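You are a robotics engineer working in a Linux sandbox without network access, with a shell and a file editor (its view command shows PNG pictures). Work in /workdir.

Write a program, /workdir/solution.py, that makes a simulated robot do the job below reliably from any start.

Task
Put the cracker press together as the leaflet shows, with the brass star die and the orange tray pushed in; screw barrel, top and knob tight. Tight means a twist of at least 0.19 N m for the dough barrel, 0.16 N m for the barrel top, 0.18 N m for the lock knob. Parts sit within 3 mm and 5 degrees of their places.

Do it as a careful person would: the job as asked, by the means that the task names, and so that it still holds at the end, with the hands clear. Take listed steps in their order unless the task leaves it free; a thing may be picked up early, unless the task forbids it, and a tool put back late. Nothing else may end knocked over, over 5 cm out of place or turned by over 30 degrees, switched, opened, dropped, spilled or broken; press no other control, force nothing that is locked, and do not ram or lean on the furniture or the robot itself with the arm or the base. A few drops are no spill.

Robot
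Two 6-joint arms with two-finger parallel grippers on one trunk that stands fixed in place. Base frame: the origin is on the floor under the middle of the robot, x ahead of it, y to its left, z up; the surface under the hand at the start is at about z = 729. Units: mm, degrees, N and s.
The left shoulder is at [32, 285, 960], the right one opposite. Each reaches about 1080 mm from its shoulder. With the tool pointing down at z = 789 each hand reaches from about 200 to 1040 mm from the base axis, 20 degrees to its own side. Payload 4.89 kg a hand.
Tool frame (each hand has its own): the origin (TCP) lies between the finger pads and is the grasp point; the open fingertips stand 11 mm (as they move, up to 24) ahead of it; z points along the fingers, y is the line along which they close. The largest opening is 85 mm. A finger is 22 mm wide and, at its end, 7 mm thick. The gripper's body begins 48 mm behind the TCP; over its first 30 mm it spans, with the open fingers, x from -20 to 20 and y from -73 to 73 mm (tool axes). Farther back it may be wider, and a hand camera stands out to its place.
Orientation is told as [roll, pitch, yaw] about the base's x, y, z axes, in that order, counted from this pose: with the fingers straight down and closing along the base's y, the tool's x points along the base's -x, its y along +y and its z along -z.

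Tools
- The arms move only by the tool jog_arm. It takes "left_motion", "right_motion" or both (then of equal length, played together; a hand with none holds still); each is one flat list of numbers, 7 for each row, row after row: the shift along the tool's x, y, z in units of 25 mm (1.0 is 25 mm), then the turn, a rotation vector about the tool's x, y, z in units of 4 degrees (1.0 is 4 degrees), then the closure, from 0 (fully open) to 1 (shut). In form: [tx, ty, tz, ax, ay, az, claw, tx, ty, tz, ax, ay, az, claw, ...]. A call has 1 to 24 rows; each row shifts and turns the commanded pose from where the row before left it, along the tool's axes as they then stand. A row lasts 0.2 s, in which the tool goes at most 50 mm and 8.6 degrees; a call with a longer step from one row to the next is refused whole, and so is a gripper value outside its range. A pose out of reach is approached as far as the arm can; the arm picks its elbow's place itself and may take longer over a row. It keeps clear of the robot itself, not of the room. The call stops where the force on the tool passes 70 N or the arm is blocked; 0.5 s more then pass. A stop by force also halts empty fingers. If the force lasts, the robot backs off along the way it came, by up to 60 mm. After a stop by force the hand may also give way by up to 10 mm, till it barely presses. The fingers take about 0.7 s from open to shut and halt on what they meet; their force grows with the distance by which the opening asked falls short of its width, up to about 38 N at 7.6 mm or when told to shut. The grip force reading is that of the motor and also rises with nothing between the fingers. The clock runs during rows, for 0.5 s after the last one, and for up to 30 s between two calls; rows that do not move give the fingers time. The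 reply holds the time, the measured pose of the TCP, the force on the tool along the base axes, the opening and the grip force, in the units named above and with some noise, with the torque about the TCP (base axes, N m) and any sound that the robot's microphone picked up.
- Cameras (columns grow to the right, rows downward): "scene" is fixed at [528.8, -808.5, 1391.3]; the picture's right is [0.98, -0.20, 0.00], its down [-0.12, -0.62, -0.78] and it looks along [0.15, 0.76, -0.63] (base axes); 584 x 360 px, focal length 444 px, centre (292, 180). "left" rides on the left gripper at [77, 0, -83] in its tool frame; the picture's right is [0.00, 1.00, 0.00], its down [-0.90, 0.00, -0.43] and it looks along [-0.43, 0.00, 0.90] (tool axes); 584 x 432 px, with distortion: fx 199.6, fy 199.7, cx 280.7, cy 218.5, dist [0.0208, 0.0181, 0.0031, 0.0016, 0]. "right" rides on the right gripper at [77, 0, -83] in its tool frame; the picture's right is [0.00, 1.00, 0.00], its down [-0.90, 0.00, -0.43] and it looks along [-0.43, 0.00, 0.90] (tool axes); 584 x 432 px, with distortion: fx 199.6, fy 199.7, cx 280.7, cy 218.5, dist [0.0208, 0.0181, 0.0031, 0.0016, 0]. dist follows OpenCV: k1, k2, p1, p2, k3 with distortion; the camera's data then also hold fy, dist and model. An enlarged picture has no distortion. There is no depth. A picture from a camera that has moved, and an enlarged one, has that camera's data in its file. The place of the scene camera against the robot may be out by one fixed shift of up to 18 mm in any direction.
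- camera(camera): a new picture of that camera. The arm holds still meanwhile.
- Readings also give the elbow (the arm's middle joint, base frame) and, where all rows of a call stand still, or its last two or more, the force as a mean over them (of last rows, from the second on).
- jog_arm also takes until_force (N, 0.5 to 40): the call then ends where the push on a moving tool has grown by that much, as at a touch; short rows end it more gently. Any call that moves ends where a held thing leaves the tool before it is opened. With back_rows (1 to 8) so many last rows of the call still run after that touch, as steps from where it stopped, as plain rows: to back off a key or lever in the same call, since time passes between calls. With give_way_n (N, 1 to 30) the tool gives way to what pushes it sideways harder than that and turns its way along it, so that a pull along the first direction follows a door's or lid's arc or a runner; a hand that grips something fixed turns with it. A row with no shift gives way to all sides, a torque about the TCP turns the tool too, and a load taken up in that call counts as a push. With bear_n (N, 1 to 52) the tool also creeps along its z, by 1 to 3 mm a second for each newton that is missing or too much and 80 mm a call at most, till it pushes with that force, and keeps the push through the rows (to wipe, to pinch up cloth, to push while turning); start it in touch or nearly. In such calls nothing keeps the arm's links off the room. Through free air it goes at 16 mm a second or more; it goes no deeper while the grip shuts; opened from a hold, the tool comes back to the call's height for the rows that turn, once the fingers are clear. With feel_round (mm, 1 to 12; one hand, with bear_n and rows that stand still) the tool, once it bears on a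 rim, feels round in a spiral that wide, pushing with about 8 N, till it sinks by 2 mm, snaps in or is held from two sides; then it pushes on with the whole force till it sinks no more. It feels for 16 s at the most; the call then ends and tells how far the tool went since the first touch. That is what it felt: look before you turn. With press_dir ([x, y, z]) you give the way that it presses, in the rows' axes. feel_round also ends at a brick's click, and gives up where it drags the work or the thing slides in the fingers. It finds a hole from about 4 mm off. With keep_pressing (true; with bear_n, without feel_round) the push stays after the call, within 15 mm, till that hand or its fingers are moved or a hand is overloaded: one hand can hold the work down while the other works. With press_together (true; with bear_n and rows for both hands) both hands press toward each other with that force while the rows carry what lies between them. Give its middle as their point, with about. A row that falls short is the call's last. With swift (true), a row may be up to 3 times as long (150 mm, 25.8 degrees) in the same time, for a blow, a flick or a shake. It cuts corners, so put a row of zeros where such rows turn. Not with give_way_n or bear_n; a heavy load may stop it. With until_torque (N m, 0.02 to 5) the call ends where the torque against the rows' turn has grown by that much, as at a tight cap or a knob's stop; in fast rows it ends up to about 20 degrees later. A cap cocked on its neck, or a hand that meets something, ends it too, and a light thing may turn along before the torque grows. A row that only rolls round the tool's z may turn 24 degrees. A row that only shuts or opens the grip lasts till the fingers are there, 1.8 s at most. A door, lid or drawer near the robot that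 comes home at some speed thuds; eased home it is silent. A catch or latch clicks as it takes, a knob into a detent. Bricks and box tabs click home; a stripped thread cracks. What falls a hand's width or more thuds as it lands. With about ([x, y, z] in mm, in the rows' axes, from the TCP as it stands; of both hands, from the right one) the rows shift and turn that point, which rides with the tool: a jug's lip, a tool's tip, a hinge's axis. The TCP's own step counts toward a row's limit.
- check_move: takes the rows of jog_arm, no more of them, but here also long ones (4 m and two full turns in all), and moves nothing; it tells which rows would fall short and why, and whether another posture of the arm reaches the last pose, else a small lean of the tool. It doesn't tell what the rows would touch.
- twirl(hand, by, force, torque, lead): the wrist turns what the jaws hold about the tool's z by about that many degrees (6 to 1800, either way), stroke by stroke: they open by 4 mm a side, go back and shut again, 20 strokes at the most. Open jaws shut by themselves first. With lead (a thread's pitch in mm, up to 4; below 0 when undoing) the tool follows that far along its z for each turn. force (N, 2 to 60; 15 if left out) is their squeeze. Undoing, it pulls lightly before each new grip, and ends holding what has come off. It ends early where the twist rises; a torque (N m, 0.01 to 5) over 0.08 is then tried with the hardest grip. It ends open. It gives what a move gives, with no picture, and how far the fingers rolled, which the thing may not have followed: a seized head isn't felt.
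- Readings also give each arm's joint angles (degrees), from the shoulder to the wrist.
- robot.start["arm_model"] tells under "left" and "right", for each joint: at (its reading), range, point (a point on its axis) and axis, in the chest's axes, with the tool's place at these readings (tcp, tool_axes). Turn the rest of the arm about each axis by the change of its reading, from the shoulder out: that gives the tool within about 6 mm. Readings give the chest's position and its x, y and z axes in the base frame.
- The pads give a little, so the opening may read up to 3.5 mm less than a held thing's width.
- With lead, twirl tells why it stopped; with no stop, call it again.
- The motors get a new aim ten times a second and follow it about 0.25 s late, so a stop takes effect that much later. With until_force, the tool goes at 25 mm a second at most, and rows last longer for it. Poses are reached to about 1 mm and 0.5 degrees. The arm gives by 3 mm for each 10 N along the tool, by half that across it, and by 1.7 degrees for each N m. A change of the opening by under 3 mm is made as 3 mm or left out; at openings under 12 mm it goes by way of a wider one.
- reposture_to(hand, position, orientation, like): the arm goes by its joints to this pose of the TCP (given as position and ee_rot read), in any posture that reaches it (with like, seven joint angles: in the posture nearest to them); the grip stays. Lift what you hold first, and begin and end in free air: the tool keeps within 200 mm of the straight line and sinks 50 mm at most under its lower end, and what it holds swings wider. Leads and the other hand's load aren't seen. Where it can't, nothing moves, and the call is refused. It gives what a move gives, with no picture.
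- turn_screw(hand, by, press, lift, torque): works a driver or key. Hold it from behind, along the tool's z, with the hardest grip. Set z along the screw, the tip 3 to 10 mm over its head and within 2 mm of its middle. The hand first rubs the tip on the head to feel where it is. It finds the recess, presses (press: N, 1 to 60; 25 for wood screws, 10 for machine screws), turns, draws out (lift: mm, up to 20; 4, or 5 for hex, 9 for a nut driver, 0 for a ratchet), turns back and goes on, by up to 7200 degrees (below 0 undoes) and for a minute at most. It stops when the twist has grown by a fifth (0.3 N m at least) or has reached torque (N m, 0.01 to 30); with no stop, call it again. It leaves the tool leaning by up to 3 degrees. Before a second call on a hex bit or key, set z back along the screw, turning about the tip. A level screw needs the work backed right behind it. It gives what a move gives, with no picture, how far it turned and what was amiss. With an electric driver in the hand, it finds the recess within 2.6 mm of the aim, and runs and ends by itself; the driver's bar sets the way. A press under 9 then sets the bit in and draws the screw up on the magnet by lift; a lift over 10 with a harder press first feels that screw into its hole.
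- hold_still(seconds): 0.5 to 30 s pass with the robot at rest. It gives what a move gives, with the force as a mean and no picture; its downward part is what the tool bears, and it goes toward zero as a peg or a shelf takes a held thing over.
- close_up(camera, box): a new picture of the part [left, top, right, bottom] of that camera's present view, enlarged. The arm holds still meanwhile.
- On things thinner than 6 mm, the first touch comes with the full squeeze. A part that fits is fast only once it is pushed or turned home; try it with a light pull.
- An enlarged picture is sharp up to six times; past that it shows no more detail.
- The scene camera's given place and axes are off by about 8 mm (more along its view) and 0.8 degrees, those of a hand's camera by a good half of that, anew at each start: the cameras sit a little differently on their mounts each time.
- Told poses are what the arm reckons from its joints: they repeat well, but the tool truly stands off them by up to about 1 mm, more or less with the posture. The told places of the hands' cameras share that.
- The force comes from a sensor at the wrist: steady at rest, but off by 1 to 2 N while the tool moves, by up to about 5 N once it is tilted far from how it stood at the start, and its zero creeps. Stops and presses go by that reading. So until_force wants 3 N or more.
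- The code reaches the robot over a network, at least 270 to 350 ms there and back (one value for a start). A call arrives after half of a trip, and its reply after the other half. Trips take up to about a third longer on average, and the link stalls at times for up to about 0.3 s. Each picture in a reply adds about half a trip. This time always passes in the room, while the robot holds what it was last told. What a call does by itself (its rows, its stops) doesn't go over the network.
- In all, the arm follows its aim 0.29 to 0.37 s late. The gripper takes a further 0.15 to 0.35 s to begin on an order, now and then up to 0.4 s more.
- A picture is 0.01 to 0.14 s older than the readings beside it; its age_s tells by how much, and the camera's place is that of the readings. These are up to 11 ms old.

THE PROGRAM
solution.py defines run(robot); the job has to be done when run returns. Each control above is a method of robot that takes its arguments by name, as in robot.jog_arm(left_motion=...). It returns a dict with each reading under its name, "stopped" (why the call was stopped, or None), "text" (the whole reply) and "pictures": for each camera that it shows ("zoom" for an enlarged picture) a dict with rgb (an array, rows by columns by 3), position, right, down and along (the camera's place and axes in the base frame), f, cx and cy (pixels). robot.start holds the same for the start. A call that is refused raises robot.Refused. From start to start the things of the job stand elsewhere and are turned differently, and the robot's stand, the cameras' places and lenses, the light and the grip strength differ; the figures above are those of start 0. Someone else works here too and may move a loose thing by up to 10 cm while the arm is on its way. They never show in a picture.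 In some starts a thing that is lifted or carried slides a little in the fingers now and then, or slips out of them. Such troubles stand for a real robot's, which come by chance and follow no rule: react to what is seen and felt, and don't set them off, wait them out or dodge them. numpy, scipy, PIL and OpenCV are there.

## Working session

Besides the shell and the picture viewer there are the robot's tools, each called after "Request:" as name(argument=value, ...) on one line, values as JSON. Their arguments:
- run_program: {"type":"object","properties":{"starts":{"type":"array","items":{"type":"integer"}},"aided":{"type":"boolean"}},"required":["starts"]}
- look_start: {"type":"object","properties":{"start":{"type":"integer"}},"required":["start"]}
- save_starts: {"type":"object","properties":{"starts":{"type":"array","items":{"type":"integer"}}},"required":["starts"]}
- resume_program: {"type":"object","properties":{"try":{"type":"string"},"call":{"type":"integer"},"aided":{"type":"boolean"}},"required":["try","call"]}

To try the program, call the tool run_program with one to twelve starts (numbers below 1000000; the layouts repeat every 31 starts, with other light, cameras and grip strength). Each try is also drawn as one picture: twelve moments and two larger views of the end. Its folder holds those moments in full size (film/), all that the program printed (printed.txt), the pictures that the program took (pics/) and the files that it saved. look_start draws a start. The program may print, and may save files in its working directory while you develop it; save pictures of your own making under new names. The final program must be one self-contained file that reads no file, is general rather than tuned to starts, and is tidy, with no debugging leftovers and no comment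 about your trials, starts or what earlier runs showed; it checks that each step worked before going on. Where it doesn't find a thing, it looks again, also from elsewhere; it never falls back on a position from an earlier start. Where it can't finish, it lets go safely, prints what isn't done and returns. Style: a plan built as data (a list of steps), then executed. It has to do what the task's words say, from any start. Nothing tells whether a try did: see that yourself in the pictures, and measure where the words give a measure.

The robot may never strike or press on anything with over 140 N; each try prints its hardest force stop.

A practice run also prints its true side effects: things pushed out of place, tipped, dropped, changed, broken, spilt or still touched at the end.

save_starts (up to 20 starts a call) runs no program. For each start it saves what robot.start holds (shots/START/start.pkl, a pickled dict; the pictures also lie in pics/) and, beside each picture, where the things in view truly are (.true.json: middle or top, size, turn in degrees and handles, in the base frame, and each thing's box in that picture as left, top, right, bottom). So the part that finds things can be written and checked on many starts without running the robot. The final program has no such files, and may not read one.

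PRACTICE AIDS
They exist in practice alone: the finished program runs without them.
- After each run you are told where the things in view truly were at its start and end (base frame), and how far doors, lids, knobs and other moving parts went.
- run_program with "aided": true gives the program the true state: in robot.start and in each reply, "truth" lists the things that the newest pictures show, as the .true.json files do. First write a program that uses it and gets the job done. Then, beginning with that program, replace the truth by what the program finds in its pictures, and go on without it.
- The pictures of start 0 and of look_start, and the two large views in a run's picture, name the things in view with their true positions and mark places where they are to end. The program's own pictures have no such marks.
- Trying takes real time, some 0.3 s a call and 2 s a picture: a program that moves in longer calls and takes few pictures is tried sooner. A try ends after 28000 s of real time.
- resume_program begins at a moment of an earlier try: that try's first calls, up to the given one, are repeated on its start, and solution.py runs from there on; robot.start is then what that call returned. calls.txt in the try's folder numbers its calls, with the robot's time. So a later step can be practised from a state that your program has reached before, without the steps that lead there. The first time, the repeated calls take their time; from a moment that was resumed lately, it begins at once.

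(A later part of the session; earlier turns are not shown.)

```bash
cd /workdir && cat src/07* src/08*
```

```text
# ------------------------------------------------------------------- grips
# A grip is a pose of the tool in a thing's frame.

WIDTHS = {"stand": 64, "tray": 75.5, "star die": 40, "barrel": 44, "plunger": 12, "top": 54, "handle": 24, "knob": 27.5}
THICKNESSES = {"tray": 2.7, "star die": 13, "top": 16, "handle": 16, "knob": 17}
GAP = 13        # by how much the fingers open wider than a thing, or twice that if they come askew
STANDOFF = 50   # from how far the hand goes straight to a thing, and a thing straight down
LEANING = 47    # the tilt at which a thing that stood on its edge is set down, so that it sinks flat


def grips_at(width, point, pitch, depth, yaw=0):
    """The two grips, camera above and below, that lean by pitch and have a point depth behind the fingertips."""
    grip = pointing_down(point, yaw) @ turn(Y, pitch) @ shift(0, 0, depth - fingertip(width))
    return [grip, grip @ turn(Z, 180)]


def down_to(name, level, pitches, yaws=(0,), at=(0, 0), depth=10, widths=WIDTHS):
    """Grips whose fingers reach to a level of the thing."""
    a = np.radians(np.abs(pitches))
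    heights = level + np.copysign(11 * np.sin(a), np.cos(a)) + depth * np.cos(a)
    return [grip for pitch, z in zip(pitches, heights) for yaw in yaws
            for grip in grips_at(widths[name], (*at, z), pitch, depth, yaw)]


def across(name, level, beyond, pitches):
    """Grips whose fingers cross the thing's axis at a level and reach that far beyond it."""
    return [grip for pitch, a in zip(pitches, np.radians(pitches))
            for grip in grips_at(WIDTHS[name], (0, 0, level), pitch, (beyond - 11 * abs(np.cos(a))) / np.sin(a))]


def edgewise(name, level, pitches, x=0):
    """Grips on both faces of a thing that stands on its edge, whose fingers reach to a level above its axis."""
    return [shift(THICKNESSES[name] / 2 * Z) @ turn(X, -90) @ grip
            for grip in down_to(name, level, pitches, at=(x, 0), widths=THICKNESSES)]


def on_bridge(places, pitches, cants):
    return [turn(X, cant, 75 * Z) @ grip for x, pitch, cant in itertools.product(places, pitches, cants)
            for grip in grips_at(WIDTHS["stand"], (x, 0, 75), pitch, 20)]


STYLES = {
    "stand": on_bridge((0, -40, 40), range(-45, 46, 15), (0, -12, 12)),
    "tray": down_to("tray", 7, (0, -12, 12, -25, 25, -38, 38), (90,), (0, -41)) + down_to("tray", 4, (20, 35), (90,)),
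    "star die": down_to("star die", 5, (0, 12, 24), (0, 20, 40)) + down_to("star die", 2.5, (24, 36), (0, 20, 40)),
    "barrel": (down_to("barrel", 66, (0, 15, 30)) + across("barrel", 54, 18, range(45, 121, 15))
               + across("barrel", 63, 13, (135,))),
    "plunger": down_to("plunger", 84, (0, 15, 30, 45)) + across("plunger", 55, 9, range(45, 136, 15)),
    "top": down_to("top", 2.5, (0, 15, 30, 45)) + down_to("top", 19.5, (135,)),
    "handle": down_to("handle", 3, (0, 15, 30, 45)),
    "knob": down_to("knob", 3, (0, 15, 30, 45)),
}

# Less sure grips, for a thing that lies awkwardly.
MAKESHIFTS = {
    "stand": on_bridge((-40, 40), range(-60, 61, 20), (-22, 22)),
    "tray": [grip for y in (-35, 0) for grip in down_to("tray", 9, range(-45, 46, 15), (90,), (0, y))],
    "star die": (down_to("star die", 6, (0, 24, 36), (10, 40))
                 + down_to("star die", 2, (35, 48), (0, 15, 30, 45), depth=6)
                 + down_to("star die", 11, (132,), (0, 15, 30, 45), depth=6)),
    "barrel": (down_to("barrel", 82, (0, 25, 50)) + across("barrel", 50, 9, range(45, 136, 15))
               + across("barrel", 75, 11, range(45, 136, 15))),
    "plunger": [grip for level in (35, 55, 85) for grip in across("plunger", level, 5.5, range(45, 136, 15))],
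    "top": down_to("top", 7, (0, 20, 40, 60)) + down_to("top", 12, (120, 135, 150)),
    "handle": down_to("handle", 7, (0, 20, 40, 55)) + down_to("handle", 6, (-30, 0, 30), at=(30, 0)),
    "knob": (down_to("knob", 6.5, (0, 20, 35, 50)) + down_to("knob", 2.5, (35, 45, 58), depth=4.5)
             + down_to("knob", 14.5, (122, 135, 145), depth=4.5)),
}

# Grips across a thickness, by which a thing is only taken to a better place.
PINCHES = {
    "tray": [grip for yaw, at in [(0, (0, 56.6))] + [(90, (36.4, y)) for y in (-30, 0, 30)]
             for grip in down_to("tray", 7, range(-45, 46, 15), (yaw,), at, widths=THICKNESSES)],
    "star die": [turn(Z, yaw) @ grip for yaw in (0, 20, 40) for grip in edgewise("star die", 3, (0,))],
    "top": edgewise("top", 13.5, (0,)),
    "handle": [grip for x in (0, -30, 30) for grip in edgewise("handle", 4.5, range(-45, 46, 15), x)],
    "knob": edgewise("knob", -5, (0,)),
}

# For each thing, one row for each style of grip and one column for each turn that leaves the thing as it was.
GRIPS = {name: np.array([[turn(Z, a) @ style for a in range(0, 360, max(SYMMETRY[name], 15))]
                         for style in STYLES[name] + MAKESHIFTS[name] + PINCHES.get(name, [])]) for name in STYLES}
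PINCHING = {name: np.arange(len(GRIPS[name])) >= len(STYLES[name] + MAKESHIFTS[name]) for name in STYLES}

# How the tool may stand to a grip: square, or askew where nothing else reaches a thing.
SQUARE = np.eye(4)
SKEWS = [SQUARE] + [turn(carry(turn(Y, a), X), 22, 15 * Z) for a in range(0, 360, 45)]

Move = collections.namedtuple("Move", "cost arm grip skew width goal", defaults=(None,) * 5)


def widths_of(thing):
    """The width that each style of grip finds."""
    return np.where(PINCHING[thing.name], THICKNESSES.get(thing.name, 0), WIDTHS[thing.name])


def gap_for(skew):
    return GAP if skew is SQUARE else 2 * GAP


def grip_costs(cell, thing, path, ignore=(), skew=SQUARE):
    """For each arm and grip, the cost of holding a thing along a path and of taking or leaving it at the path's end."""
    styles, turns = GRIPS[thing.name].shape[:2]
    grips, widths = GRIPS[thing.name].reshape(-1, 4, 4) @ skew, widths_of(thing).repeat(turns)
    stages = [(pose @ grips, widths) for pose in reversed(path)]
    stages += [(path[-1] @ grips @ shift(0, 0, -back), widths + gap_for(skew)) for back in (0, STANDOFF)]
    costs = np.tile((np.degrees(np.arccos(np.clip(-stages[0][0][:, 2, 2], -1, 1))) / 15) ** 2, (2, 1))
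    if skew is not SQUARE:
        centres, radii = cell.driver.spheres(grips, widths + gap_for(skew))
        costs += np.where((thing.shape.distance(centres) - radii).min(1) > 1.5, 40, np.inf)
    for arm, cost in zip(cell.arms, costs):
        for poses, _ in stages:
            posture = arm.posture(poses)
            fine = posture.fine & (posture.stretch < 0.98) & (np.abs(posture.rolls(poses)) < ROLL_LIMIT - 8)
            cost += np.where(fine, posture.strain / len(stages), np.inf)
        for poses, openings in stages:
            usable = np.isfinite(cost)
            if usable.any():
                room = arm.clearance(poses[usable], openings[usable], [thing, arm.other, *ignore])
                cost[usable] += np.where(room > 1.2, 8 / (np.abs(room) + 1), np.inf)
    costs = costs.reshape(2, styles, turns)
    costs[:, len(STYLES[thing.name]):] += 20
    return costs


def resting_costs(cell, thing, pose, ignore=(), skew=SQUARE):
    """The costs of the grips that take a thing straight up from a pose, or set it straight down there."""
    return grip_costs(cell, thing, [shift(0, 0, STANDOFF) @ pose, pose], ignore, skew)


def taking_costs(cell, thing, pose, ignore=()):
    """The resting costs with further columns for the skews."""
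    return np.concatenate([resting_costs(cell, thing, pose, ignore, skew) for skew in SKEWS], 2)


def best_move(cell, thing, takes, leaves, goal):
    """The cheapest way to take a thing and leave it at a goal, from the costs of the grips at both ends."""
    total = takes.min(2) + leaves.min(2)
    side, style = np.unravel_index(total.argmin(), total.shape)
    grips, leave = GRIPS[thing.name][style], leaves[side, style].argmin()
    skew, take = divmod(takes[side, style].argmin(), len(grips))
    return Move(total.min(), cell.arms[side], grips[take], SKEWS[skew], widths_of(thing)[style],
                goal @ grips[leave] @ inverse(grips[take]))


def stopovers(cell, thing, avoid):
    """For each way to set a thing down, the handiest free place on each board and between them.

    With a point to avoid, only places on the boards and away from that point.
    """
    tilts = [rest for rest in RESTS[thing.name] if 85 < rest < 100]
    tilts += [LEANING] * (thing.name in PINCHES and 60 < tilt(thing.pose) < 120)
    turns = [turn(Z, yaw) for yaw in range(0, SYMMETRY[thing.name], 30)]
    turns += [turn(Z, yaw) @ turn(X, angle) for angle in tilts for yaw in range(0, 360, 45)]
    left, right = (board.pose @ shift(BOARD.height * Z) for board in cell.boards)
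    between = shift((place(right) - place(left)) / 2 - BOARD.height * Z) @ left
    others = np.vstack([carry(other.pose, other.shape.points[::3]) for other in cell.obstacles([thing])])
    for turned, area in itertools.product(turns, [left, right] + [between] * (avoid is None)):
        pose = turned @ shift(-thing.shape.middle)
        pose[2, 3] -= carry(pose, thing.shape.corners)[:, 2].min()
        skin = carry(pose, thing.shape.skin)
        spots = carry(area, [(x, y, 0) for x in range(-60, 61, 20) for y in range(-100, 101, 20)])
        footing = carry(inverse(area), spots[:, None] + skin * (1 if tilt(pose) > 1 else 0.6))
        inside = (BOARD.corners.max(0) - np.abs(footing))[..., :2].min((1, 2))
        near = others[(np.abs(carry(inverse(area), others) - 54 * Z) < (160, 200, 50)).all(1)]
        room = thing.shape.distance(carry(inverse(pose), near - spots[:, None])).min(1, initial=50)
        if avoid is not None:
            room = np.minimum(room, cdist(spots[:, :2], (avoid - skin)[:, :2]).min(1) - 90)
        reach = np.max([arm.distance(spots) for arm in cell.arms], 0)
        merit = 3 * room + 2 * np.minimum(inside, 40) - np.maximum(reach, 780)
        free = (room > 15) & (inside > 6)
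        if free.any():
            yield shift(spots[free][merit[free].argmax()]) @ pose


def best_stopover(cell, thing, takes, leaves=None, avoid=None):
    """The best move to a place on a board; with leaves, its cost includes that of going on from there."""
    moves = [Move(np.inf)]
    for pose in stopovers(cell, thing, avoid) if np.isfinite(takes).any() else ():
        there = resting_costs(cell, thing, pose)
        onward = there.min() if leaves is None else min((there.min(2) + leaves.min(2)).min(), 150 + there.min())
        move = best_move(cell, thing, takes, there, pose)
        onward = 30 if np.isclose(tilt(pose), LEANING) else onward + tilt(pose) / 6
        moves.append(move._replace(cost=move.cost + onward))
    return min(moves, key=lambda move: move.cost)

# ---------------------------------------------------------------- handling


def reach_for(arm, goal):
    """Go straight to a gripping pose, feeling for anything in the way."""
    if arm.glide(goal, 25, until_force=5):
        if length(place(arm.pose) - place(goal)) > 5:
            raise Trouble(f"the {arm.side} hand met something on its way")
        arm.glide(arm.aim @ shift(0, 0, -3))


def take(move, thing):
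    """Grip a thing that was just located, after a last look at it; where the fingers have missed it, reach deeper."""
    arm = move.arm
    if not np.isfinite(move.cost):
        raise Trouble(f"there is no way to grip the {thing.name}")
    arm.other.park()
    arm.grip(move.width + gap_for(move.skew))
    arm.travel(thing.pose @ move.grip @ move.skew @ shift(0, 0, -STANDOFF))
    view = arm.photograph(thing.middle, thing.shape.radius + 10)
    pose, quality = fit(thing, thing.pose, [view], SHIFTING, 3)
    if quality < 0.8 * CREDIBLE or length(place(pose) - place(thing.pose)) > 5:
        raise Trouble(f"the {thing.name} is no longer where it was")
    for earlier in thing.views:
        earlier.doubt = 2
    thing.put(fit(thing, thing.pose, [*thing.views, view], np.minimum(leeway_of(thing), SETTLED), 2.5)[0])
    settle(arm.cell, thing)
    reach_for(arm, thing.pose @ move.grip @ move.skew @ shift(0, 0, 1.5 * (thing.fumbles % 3)))
    thing.fumbles += 1
    arm.clasp(thing, move.width, gap_for(move.skew) - GAP)
    thing.fumbles = 0


def pick_up(move, thing):
    take(move, thing)
    move.arm.load = thing
    thing.put(thing.pose @ move.grip @ move.skew @ inverse(move.grip), move.arm)
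    withdraw(move.arm)
    move.arm.glide(shift(0, 0, STANDOFF) @ move.arm.aim, 30)


def let_go(arm):
    if arm.load:
        arm.unload()
    arm.grip(arm.read("width") + GAP)
    arm.glide(arm.aim @ shift(0, 0, -STANDOFF))


def measure_load(arm, views):
    """Note how a thing now sits in the fingers, if the views show it; tells whether they do."""
    thing, hand = arm.load, arm.pose
    pose, quality = fit(thing, thing.pose, views, HELD, 4)
    if quality < 1.35 * CREDIBLE:
        pivot = (0, 0, fingertip(arm.span) - 8)
        slid = [hand @ turn(Y, angle, pivot) @ shift(0, 0, out) @ thing.offset
                for angle in (0, -12, 12, -25, 25) for out in (0, 7, -7)]
        rival = best_fit(thing, [pose, *slid], views, SLIDING)
        if rival[1] > quality + 0.06:
            pose, quality = rival
    seen = quality > CREDIBLE and abs(angle_between(pose[:3, 2], hand[:3, 1]) - 90) < 3.5
    if seen:
        thing.put(pose, arm)
    return seen


def hand_for(thing, goal):
    """The pose of the hand that brings what it holds to a goal."""
    return spun_like(goal, thing.pose, SYMMETRY[thing.name]) @ inverse(thing.offset)


def set_down(move):
    arm, thing = move.arm, move.arm.load
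    arm.travel(shift(0, 0, STANDOFF) @ move.goal @ inverse(thing.offset))
    measure_load(arm, [arm.photograph(thing.middle, thing.shape.radius + 10)])
    hand = hand_for(thing, move.goal)
    if not arm.glide(shift(0, 0, 10) @ hand, 25, until_force=4):
        arm.glide(shift(0, 0, -10) @ hand, 6, until_force=3.5)
    let_go(arm)


def put_back(arm):
    """Set what a hand holds down on a board."""
    thing, grips = arm.load, GRIPS[arm.load.name]
    unlike = np.abs((thing.offset @ grips - np.eye(4)) * (1, 1, 1, 0.02)).sum((2, 3))
    takes = np.array([np.where((unlike == unlike.min()) & (each is arm), 0, np.inf) for each in arm.cell.arms])
    move = best_stopover(arm.cell, thing, takes)
    if not np.isfinite(move.cost):
        raise Trouble(f"there is no place to set the {thing.name} down")
    set_down(move)


def put_aside(cell, thing, avoid):
    locate(cell, thing)
    settle(cell, thing)
    move = best_stopover(cell, thing, taking_costs(cell, thing, thing.pose), avoid=avoid)
    pick_up(move, thing)
    set_down(move)


def shove(cell, thing):
    """Push a thing that cannot be gripped to where it can, with shut fingers; what stands on its edge falls over."""
    arm, middle, skin = cell.nearest_arm(thing.middle), thing.middle, carry(thing.pose, thing.shape.skin)
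    arm.other.park()
    arm.grip(0)
    options = []
    for way in (slant(bearing, 90) for bearing in range(0, 360, 20)):
        behind = ((middle - skin) @ way).max()
        tips = middle - (behind + 16) * way + 0.3 * (middle[2] - skin[:, 2].min()) * Z
        hands = np.array([pointing_down(tips, arm.bearing(tips)) @ turn(Y, -lean) @ turn(Z, roll)
                          @ shift(0, 0, -fingertip(0)) for lean in (0, 20, 35, 50) for roll in (0, 90)])
        hands = hands[arm.clearance(shift(55 * way) @ hands, 0, [thing]) > 2]
        hand = arm.cheapest(hands, np.arange(len(hands)), 2, STANDOFF) if len(hands) else None
        if hand is not None and cell.clearance(skin + 40 * way, 0, [thing]) > -3:
            then = min(resting_costs(cell, thing, shift(40 * way) @ thing.pose).min(), 80)
            options.append((then + behind + arm.distance(middle + 8 * way) + cell.chance.uniform(0, 10), way, hand))
    if not options:
        raise Trouble(f"there is no way to get at the {thing.name}")
    _, way, hand = min(options, key=lambda option: option[0])
    arm.travel(hand @ shift(0, 0, -STANDOFF))
    reach_for(arm, hand)
    arm.glide(shift(55 * way) @ hand, 15, until_force=5)
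    arm.glide(arm.aim @ shift(0, 0, -STANDOFF))


# ------------------------------------------------------------------- stand

HEADROOM = 295   # the greatest height at which a hand stands upright over the press
RUNWAY = -134    # where the tray is set down before it is pushed in


def blockers(cell, shape, poses, margin, ignore=()):
    """The things that a shape would come too near to in any of some poses."""
    backs = np.array([inverse(pose) for pose in poses])
    return [thing for thing in cell.obstacles([cell.stand, *ignore])
            if shape.distance(carry(backs @ thing.pose, thing.shape.points[::3])).min() < margin]


def ways_to_slide(cell, margin):
    """Ways to slide the stand within reach over the bare table, each with its cost; first of all, to leave it."""
    stand, base = cell.stand, cell.stand.shape.solids[0]
    fixed = np.vstack([carry(thing.pose, thing.shape.points) for thing in [*cell.boards, cell.things["leaflet"]]])
    fixed = fixed[fixed[:, 2] < cell.table + 20]
    room = min(base.distance(carry(inverse(stand.pose), fixed)).min() - 1, margin)
    edge = min(fixed[:, 0].min() + margin - 35, carry(stand.pose, base.corners)[:, 0].min())
    bearable = 0.984 if cell.things["tray"].carrier is stand else 0.978
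    steps = itertools.product(range(-260, 81, 20), range(-120, 121, 10), range(-105, 106, 15))
    for cost, x, y, angle in sorted((np.hypot(x, y) / 10 + abs(angle) / 3, x, y, angle) for x, y, angle in steps):
        over = carry(shift(x, y, HEADROOM) @ turn(Z, angle, stand.middle), place(stand.pose))
        if cell.nearest_arm(over).posture(pointing_down(over)[None]).stretch < (0.958 if cost else bearable):
            way = [shift(k * x, k * y, 0) @ turn(Z, k * angle, stand.middle) @ stand.pose for k in np.arange(1, 7) / 6]
            if (carry(way[-1], base.corners)[:, 0].min() >= edge
                    and all(base.distance(carry(inverse(pose), fixed)).min() > room for pose in reversed(way))):
                yield cost, way


def plan_slide(cell, margin):
    """The best way, if any, to a place where the press can be put together, and the parts to clear away first."""
    stand, tray = cell.stand, cell.things["tray"]
    now, least, best = stand.pose, np.inf, None
    for cost, way in ways_to_slide(cell, margin):
        if cost >= least:
            break
        clutter = blockers(cell, stand.shape, way, 12, cell.boards) if cost else []
        if tray.carrier is not stand:
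            clutter += blockers(cell, tray.shape, [way[-1] @ shift(0, RUNWAY, 12)], 18, [tray, *cell.boards])
            stand.put(way[-1])
            strain = grip_costs(cell, tray, path_of(cell, tray), clutter).min()
            stand.put(now)
            cost += 0 if strain < (8 if cost else 16) else np.inf
        cost += sum(12 if thing.name in FITTINGS else np.inf for thing in clutter)
        if cost < least:
            least, best = cost, (way, clutter)
    return best


def slide_stand(cell, way):
    """Take the stand by its bridge and slide it along a way as far as one grip allows, easing its weight."""
    stand = cell.stand
    takes = grip_costs(cell, stand, [stand.pose])
    moves = [best_move(cell, stand, takes, grip_costs(cell, stand, way[:k + 1]), pose) for k, pose in enumerate(way)
             if angle_between(pose[:3, 0], stand.pose[:3, 0]) < 50]
    move = min(enumerate(moves), key=lambda pair: pair[1].cost - 20 * pair[0])[1]
    take(move, stand)
    easing = {"bear_n": 9, "press_dir": move.arm.pose[2, :3].tolist()}
    move.arm.play([move.arm.aim] * 4, **easing)
    move.arm.glide(move.goal @ inverse(stand.pose) @ move.arm.aim, 30, **easing)
    let_go(move.arm)
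    stand.put(move.goal)


def position_stand(cell):
    """See to it that the stand is where the arms can work on it."""
    for _ in range(10):
        locate(cell, cell.stand)
        best = plan_slide(cell, 10) or plan_slide(cell, 1)
        if not best:
            raise Trouble("there is no place for the stand within reach")
        way, clutter = best
        if clutter:
            put_aside(cell, clutter[0], carry(way[-1], (0, RUNWAY, 0)))
        elif np.allclose(way[-1], cell.stand.pose):
            return cell.appoint_driver()
        else:
            slide_stand(cell, way)
    raise Trouble("the stand does not go where it should")
```

```bash
cd /workdir && cat src/09* src/10*
```

```text
# ---------------------------------------------------------------- mounting

# What each part is lined up with, its way in as (y, z) in the stand's frame, a height over its seat
# that it cannot come down to while it is caught on a rim, and how its pose may be measured once it is in.
Fitting = collections.namedtuple("Fitting", "base path slack leeway")
FITTINGS = {
    "tray": Fitting("stand", [(RUNWAY, 105), (RUNWAY, 28), (RUNWAY, 12), (-19, 12)], 2.5, FLAT),
    "star die": Fitting("stand", [(0, 130), (0, 104), (0, 88)], 2.1, FREE),
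    "barrel": Fitting("stand", [(0, 140), (0, 113), (0, 85.4)], 2.8, FREE),
    "plunger": Fitting("barrel", [(0, 215), (0, 194), (0, 102)], 5, LEVEL),
    "top": Fitting("barrel", [(0, 255), (0, 242), (0, 173.8)], 3.5, FREE),
    "handle": Fitting("top", [(0, 255), (0, 242), (0, 205.5)], 4, LEVEL),
    "knob": Fitting("top", [(0, 255), (0, 242), (0, 227.5)], 2.8, FREE),
}


def toward_helper(cell):
    """The heading of the handle at which the arm that does not turn the knob can best hold it."""
    helper = cell.driver.other
    return helper.bearing(place(cell.stand.pose)) + 10 * helper.inward


def along_bridge(cell):
    return heading(cell.stand.pose[:3, 0])


def path_of(cell, part):
    """The poses of a part on its way in; the handle is turned like the square shank."""
    frame = cell.stand.pose
    if part.name == "handle":
        shank = spun_like(cell.things["plunger"].pose, turn(Z, toward_helper(cell)), 90)
        frame = shift(place(frame)) @ turn(Z, heading(shank[:3, 0]))
    return [frame @ shift(0, y, z) for y, z in FITTINGS[part.name].path]


def joint_of(cell, part):
    """The middle and radius of a ball round a part and the top of what it is lined up with."""
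    base = cell.things[FITTINGS[part.name].base]
    points = np.vstack([carry(part.pose, part.shape.skin), carry(base.pose, circle(40, base.shape.height - 20))])
    middle = (points.min(0) + points.max(0)) / 2
    return middle, np.linalg.norm(points - middle, axis=1).max() + 6


def anchor_views(cell, part, views):
    """Tie views to what a part is lined up with, so that the cameras' errors drop out between the two."""
    base = cell.things[FITTINGS[part.name].base]
    for view in views[1:]:
        view.doubt = 2
    pose, quality = fit(base, base.pose, views, SHIFTING, 4, 0.12)
    if quality < 0.8 * CREDIBLE:
        raise Trouble("the stand is no longer where it was")
    cell.stand.put(shift(place(pose) - place(base.pose)) @ cell.stand.pose)
    for view in views:
        view.anchor()


def sight(arm):
    """Measure the part in a hand against the press, from both hands' cameras; tells whether it was seen."""
    views = [camera.photograph(*joint_of(arm.cell, arm.load)) for camera in (arm, arm.other)]
    anchor_views(arm.cell, arm.load, views)
    return measure_load(arm, views)


def watch(arm, path):
    """Bring the other hand's camera to where it sees past this hand's fingers and is out of the way of its path."""
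    point, hands = place(path[1]), np.array([hand_for(arm.load, pose) for pose in path])
    bearings = arm.other.bearing(point) + arm.other.inward * np.arange(-20, 51, 10)
    awkward = np.abs(np.abs(wrap(bearings - heading(arm.pose[:3, 1]), 180)) - 40)
    bearing = bearings[np.argmin(awkward + arm.cell.chance.uniform(0, 15, len(bearings)))]
    claimed = np.concatenate([hands, (hands[:-1] + hands[1:]) / 2])
    arm.other.face(point, slant(bearing, 65), 290, room=50, claimed=claimed)


def is_at(part, goal):
    """Whether a part is where it would be if it sat at a goal; of the tray, the bridge lets less be seen."""
    error = motion(spun_like(goal, part.pose, 1 if part.name == "star die" else SYMMETRY[part.name]), part.pose)
    return (length(error[:2]) < (3.5 if part.name == "tray" else 2.5) and abs(error[2]) < FITTINGS[part.name].slack
            and length(error[3:] * (1, 1, 0.4)) < 4.5)


def lower(arm, goal):
    """Lower a part onto its seat, feeling for the opening where it meets a rim; tells whether it went straight in."""
    def height():
        return arm.load.pose[2, 3] - goal[2, 3]

    pressing = {"bear_n": 6, "press_dir": (-arm.pose[2, :3]).tolist()}
    for again in range(3):
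        arm.glide(shift(0, 0, -height() - 3) @ arm.aim, 9, until_force=4)
        arm.play([arm.aim] * 5, **pressing)
        if height() < FITTINGS[arm.load.name].slack:
            return not again
        arm.play([arm.aim] * 3, feel_round=3, **pressing)
    return False


def slide_in(arm, runway, goal):
    """Set the tray's nose on the stand's base, feel for the gap between the rails and push it in up to the stop."""
    arm.glide(shift(0, 0, -2) @ hand_for(arm.load, runway), 8, until_force=3)
    start, way = shift(0, 0, 1) @ arm.aim, unit(place(goal) - place(runway))
    for aside in 0, -1.2, 1.2, -2.4, 2.4, -3.6, 3.6:
        arm.glide(shift(aside * np.cross(Z, way)) @ start, 15)
        if not arm.glide(shift(18 * way) @ arm.aim, 6, until_force=4):
            rest = (place(goal) - place(arm.load.pose)) @ way
            return (arm.glide(shift((rest - 8) * way) @ arm.aim, 25, until_force=8)
                    or arm.glide(shift(13 * way) @ arm.aim, 6, until_force=5))
    return False


def insert(move):
    """Bring the part in hand to its place on the press and leave it there."""
    arm, cell, part = move.arm, move.arm.cell, move.arm.load
    path = path_of(cell, part)
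    arm.travel(path[0] @ inverse(path[-1]) @ move.goal @ inverse(part.offset))
    watch(arm, path)
    sight(arm)
    for _ in range(3):
        arm.glide(hand_for(part, path_of(cell, part)[1]), 25, until_force=6)
        if not sight(arm) or length(place(part.offset @ move.grip)) > 7:
            raise Trouble(f"the {part.name} has slid in the fingers")
        path = path_of(cell, part)
        arm.glide(shift(0, 0, -6) @ hand_for(part, path[1]), 15)
        felt_home = (slide_in if part.name == "tray" else lower)(arm, *path[2:])
        if not (felt_home and is_at(part, path[-1])):
            sight(arm)
        if is_at(part, path_of(cell, part)[-1]):
            return let_go(arm)
        withdraw(arm)
    raise Trouble(f"the {part.name} does not go in")


def withdraw(arm):
    """Take the part in hand back out of the press, if it is in it."""
    path = [place(pose) for pose in path_of(arm.cell, arm.load)]
    for outer, inner in reversed(list(zip(path[1:], path[2:]))):
        way, along = outer - place(arm.load.pose), unit(outer - inner)
        if 0 < way @ along < length(outer - inner) + 8 and length(np.cross(way, along)) < 15:
            arm.glide(shift(way @ along * along) @ arm.aim, 25, until_force=15)


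def confirm(cell, part, goal):
    """Look at a part from two sides and note that it is on the press, if it sits at a pose in the stand's frame."""
    part.put(spun_like(cell.stand.pose @ goal, part.pose, SYMMETRY[part.name]))
    middle, radius = joint_of(cell, part)
    views = look_round(cell.nearest_arm(middle), middle, radius, 220 + radius, [(-40, 50), (40, 50)])
    anchor_views(cell, part, views)
    pose, quality = fit(part, part.pose, views, FITTINGS[part.name].leeway, 4, 0.15)
    part.put(pose)
    if quality < 0.7 * CREDIBLE or not is_at(part, cell.stand.pose @ goal):
        raise Trouble(f"the {part.name} does not sit in its place")
    part.put(spun_like(cell.stand.pose @ goal, pose, 1), cell.stand)


def fetch(cell, part):
    """Pick a part up in a grip that can mount it, first setting it down anew where no such grip can be had."""
    path = path_of(cell, part)
    for _ in range(6):
        settle(cell, part)
        leaves = grip_costs(cell, part, path)
        leaves[:, PINCHING[part.name]] = np.inf
        move = best_move(cell, part, resting_costs(cell, part, part.pose), leaves, path[-1])
        detour = best_stopover(cell, part, taking_costs(cell, part, part.pose), leaves) if move.cost > 40 else move
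        if detour.cost + 25 > move.cost:
            pick_up(move, part)
            return move
        if np.isfinite(detour.cost):
            pick_up(detour, part)
            set_down(detour)
        else:
            shove(cell, part)
        locate(cell, part)
    raise Trouble(f"the {part.name} cannot be brought into a fitting grip")


def mount(cell, name):
    part = cell.things[name]
    position_stand(cell)
    locate(cell, part)
    if not is_at(part, path_of(cell, part)[-1]):
        insert(fetch(cell, part))
    confirm(cell, part, inverse(cell.stand.pose) @ path_of(cell, part)[-1])


def recheck(cell, name):
    """See that a loose part has stayed in its place, and mount it anew if it has not."""
    position_stand(cell)
    try:
        confirm(cell, cell.things[name], shift(0, *FITTINGS[name].path[-1]))
    except Trouble:
        mount(cell, name)


def find_shank(cell):
    """Measure how the plunger's square shank is turned."""
    plunger = cell.things["plunger"]
    position_stand(cell)
    shank = carry(plunger.pose, (0, 0, 111))
    views = look_round(cell.nearest_arm(shank), shank, 30, 200, [(-35, 60), (0, 60), (35, 60)])
    pose, quality = best_fit(plunger, [plunger.pose @ turn(Z, a) for a in range(0, 90, 15)], views, LEVEL, 2, 0.1)
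    if quality < 0.8 * CREDIBLE:
        raise Trouble("the plunger's shank is not to be seen")
    plunger.put(spun_like(plunger.pose, pose, 1), cell.stand)


# ---------------------------------------------------------------- screwing

# For each screwed part: the twist that counts as tight and the one to aim for, the least and the greatest
# angle to turn it on by, its height when it is tight, and the height of the fingertips that turn it.
Thread = collections.namedtuple("Thread", "tight aim steps height tips")
THREADS = {
    "barrel": Thread(0.19, 0.29, (2.5, 10), 81.4, 146),
    "top": Thread(0.16, 0.4, (1.2, 1.4), 169.4, 172),
    "knob": Thread(0.18, 0.42, (8, 10), 221.4, 225.5),
}


class Wrench:
    """A hand that stands on the press's axis and turns one of its parts; turns and twists count clockwise."""

    def __init__(self, cell, part):
        position_stand(cell)
        self.part, self.arm = part, cell.driver
        self.opening = WIDTHS[part.name] + GAP
        self.arm.other.park()
        self.arm.grip(self.opening)
        height = THREADS[part.name].tips + fingertip(WIDTHS[part.name])
        self.centre = carry(cell.stand.pose, height * Z)
        self.arm.travel(shift(0, 0, 45) @ self.upright(70))
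        views = [self.arm.photograph(part.middle, part.shape.radius + 10)]
        self.arm.spin(-180)
        views.append(self.arm.photograph(part.middle, part.shape.radius + 10))
        pose, quality = fit(part, part.pose, views, SHIFTING, 3)
        if quality < 0.8 * CREDIBLE:
            raise Trouble(f"the {part.name} is no longer where it was")
        self.centre[:2] = carry(pose, part.shape.middle)[:2]
        reach_for(self.arm, self.upright(-110))
        self.zero = 0

    def upright(self, roll):
        pose = pointing_down(self.centre)
        return pose @ turn(Z, roll - self.arm.roll(pose))

    def leeway(self):
        return 160 - self.arm.roll(self.arm.aim)

    def regrip(self, roll=-160):
        arm = self.arm
        arm.grip(self.opening)
        arm.spin(roll - arm.roll(arm.aim))
        arm.glide(self.upright(roll))
        self.zero += self.twist()
        arm.clasp(self.part, WIDTHS[self.part.name])

    def lift(self):
        """Take a fresh grip with room to turn both ways, and take the part's weight."""
        self.regrip(-40)
        self.arm.glide(shift(0, 0, 2.5) @ self.arm.aim, 10)

    def twist(self, angle=0):
        """Turn on by an angle and feel the twist that then stands."""
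        self.arm.play([self.arm.aim @ turn(Z, share * angle) for share in (0.3, 0.7, 1, 1, 1)])
        return self.arm.read("torque")[2] - self.zero

    def run_down(self):
        """Turn the part, stroke by stroke, until it begins to resist."""
        self.regrip()
        for _ in range(16):
            stopped = self.arm.spin(self.leeway(), 15, bear_n=4, until_torque=0.1)
            if stopped and any(self.twist(5) > 0.08 for _ in range(7) if self.leeway() > 0):
                return
            if self.leeway() < 40:
                self.regrip()
        raise Trouble(f"the thread of the {self.part.name} does not take")

    def draw_up(self):
        """Tighten the part until, in a fresh grip, it at once resists with well over the twist that counts as tight."""
        thread = THREADS[self.part.name]
        for fresh in range(4):
            self.regrip()
            twists = [self.twist(2.5)]
            while len(twists) < 20 and twists[-1] < thread.aim:
                twists.append(self.twist(np.clip(33 * (thread.tight + 0.1 - max(twists)), *thread.steps)))
            if fresh and max(twists) > thread.tight + 0.04:
                return
        raise Trouble(f"the {self.part.name} does not get tight")


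def tighten(cell, name):
    wrench = Wrench(cell, cell.things[name])
    wrench.run_down()
    wrench.draw_up()
    let_go(wrench.arm)
    confirm(cell, wrench.part, shift(0, 0, THREADS[name].height))


def steady_handle(arm):
    """Close a hand loosely round one end of the handle, so that the plunger cannot turn."""
    handle = arm.cell.things["handle"]
    poses = np.array([handle.pose @ turn(Z, end) @ grip for pitch in (70, 64, 58) for end in (0, 180)
                      for grip in grips_at(WIDTHS["handle"], (-42, 0, 8), -pitch, 0)[:1]])
    arm.grip(WIDTHS["handle"] + GAP)
    goal = arm.cheapest(poses, np.arange(len(poses)), 3, STANDOFF)
    if goal is None:
        raise Trouble("the free hand cannot get at the handle")
    arm.travel(goal @ shift(0, 0, -STANDOFF))
    reach_for(arm, goal)
    arm.grip(WIDTHS["handle"] + 4)


def turn_handle(cell, wanted, tolerance):
    """Turn the handle by its knob until it has the heading that the function wanted gives."""
    handle = cell.things["handle"]
    for _ in range(5):
        position_stand(cell)
        views = look_round(cell.nearest_arm(handle.middle), handle.middle, 75, 260, [(-40, 35), (40, 35)])
        pose, quality = best_fit(handle, [handle.pose @ turn(Z, a) for a in range(0, 180, 10)], views, LEVEL)
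        if quality < CREDIBLE:
            continue
        handle.put(spun_like(handle.pose, pose, 0.1), cell.stand)
        if abs(wrap(heading(handle.pose[:3, 0]) - wanted(cell), 180)) < tolerance:
            return
        wrench = Wrench(cell, cell.things["knob"])
        wrench.lift()
        wrench.arm.spin(wrap(heading(handle.pose[:3, 0]) - wanted(cell), 180), 3, until_torque=0.12)
        handle.put(handle.pose @ turn(Z, -40 - wrench.arm.roll(wrench.arm.pose)), cell.stand)
        let_go(wrench.arm)
    raise Trouble("the handle does not turn as it should")


def lock_knob(cell):
    """Tighten the knob against the other hand, with the shank in the middle of its play in the handle.

    The plunger turns with the loose knob while it hangs free, and stays behind while it is pressed on the die.
    """
    turn_handle(cell, toward_helper, 25)
    wrench = Wrench(cell, cell.things["knob"])
    arm = wrench.arm
    steady_handle(arm.other)
    wrench.run_down()
    wrench.lift()
    arm.spin(-80, 6)
    arm.spin(10, 2)
    arm.play([arm.aim] * 8, bear_n=8)
    arm.spin(120, 4, bear_n=8, until_torque=0.1)
    wrench.draw_up()
    let_go(arm)
    let_go(arm.other)
    confirm(cell, wrench.part, shift(0, 0, THREADS["knob"].height))

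# -------------------------------------------------------------------- plan

PLAN = [
    ("survey the table", survey),
    ("slide the tray in", mount, "tray"),
    ("lay the star die in the ring", mount, "star die"),
    ("set the barrel on the ring", mount, "barrel"),
    ("screw the barrel tight", tighten, "barrel"),
    ("put the plunger in the barrel", mount, "plunger"),
    ("set the top on the barrel", mount, "top"),
    ("screw the top tight", tighten, "top"),
    ("find how the shank is turned", find_shank),
    ("put the handle on the shank", mount, "handle"),
    ("set the knob on the stud", mount, "knob"),
    ("screw the knob tight", lock_knob),
    ("turn the handle along the bridge", turn_handle, along_bridge, 2),
    ("see that the tray is still in", recheck, "tray"),
]
ATTEMPTS = 8


def free_hands(cell):
    """Set down whatever is held, open the hands and take them away from the work."""
    for arm in sorted(cell.arms, key=lambda arm: arm.load is not None):
        with contextlib.suppress(Trouble, cell.robot.Refused):
            if arm.load:
                withdraw(arm)
                put_back(arm)
        with contextlib.suppress(Trouble, cell.robot.Refused):
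            if not arm.load and cell.clearance(place(arm.pose)[None], 0) < 40:
                let_go(arm)
            arm.park()


def carry_out(cell, title, action, *arguments):
    """Try a step until it has worked, looking the table over when it keeps failing; tells whether it worked."""
    for attempt in range(ATTEMPTS):
        try:
            if attempt % 3 == 2 and action is not survey:
                take_stock(cell)
            action(cell, *arguments)
            return True
        except (Trouble, cell.robot.Refused) as trouble:
            print(f"{title}: {trouble}")
            free_hands(cell)
    return False


def run(robot):
    cell = Cell(robot)
    left = list(itertools.dropwhile(lambda step: carry_out(cell, *step), PLAN))
    free_hands(cell)
    print("Not done: " + "; ".join(step[0] for step in left) if left else "The press is assembled.")
```

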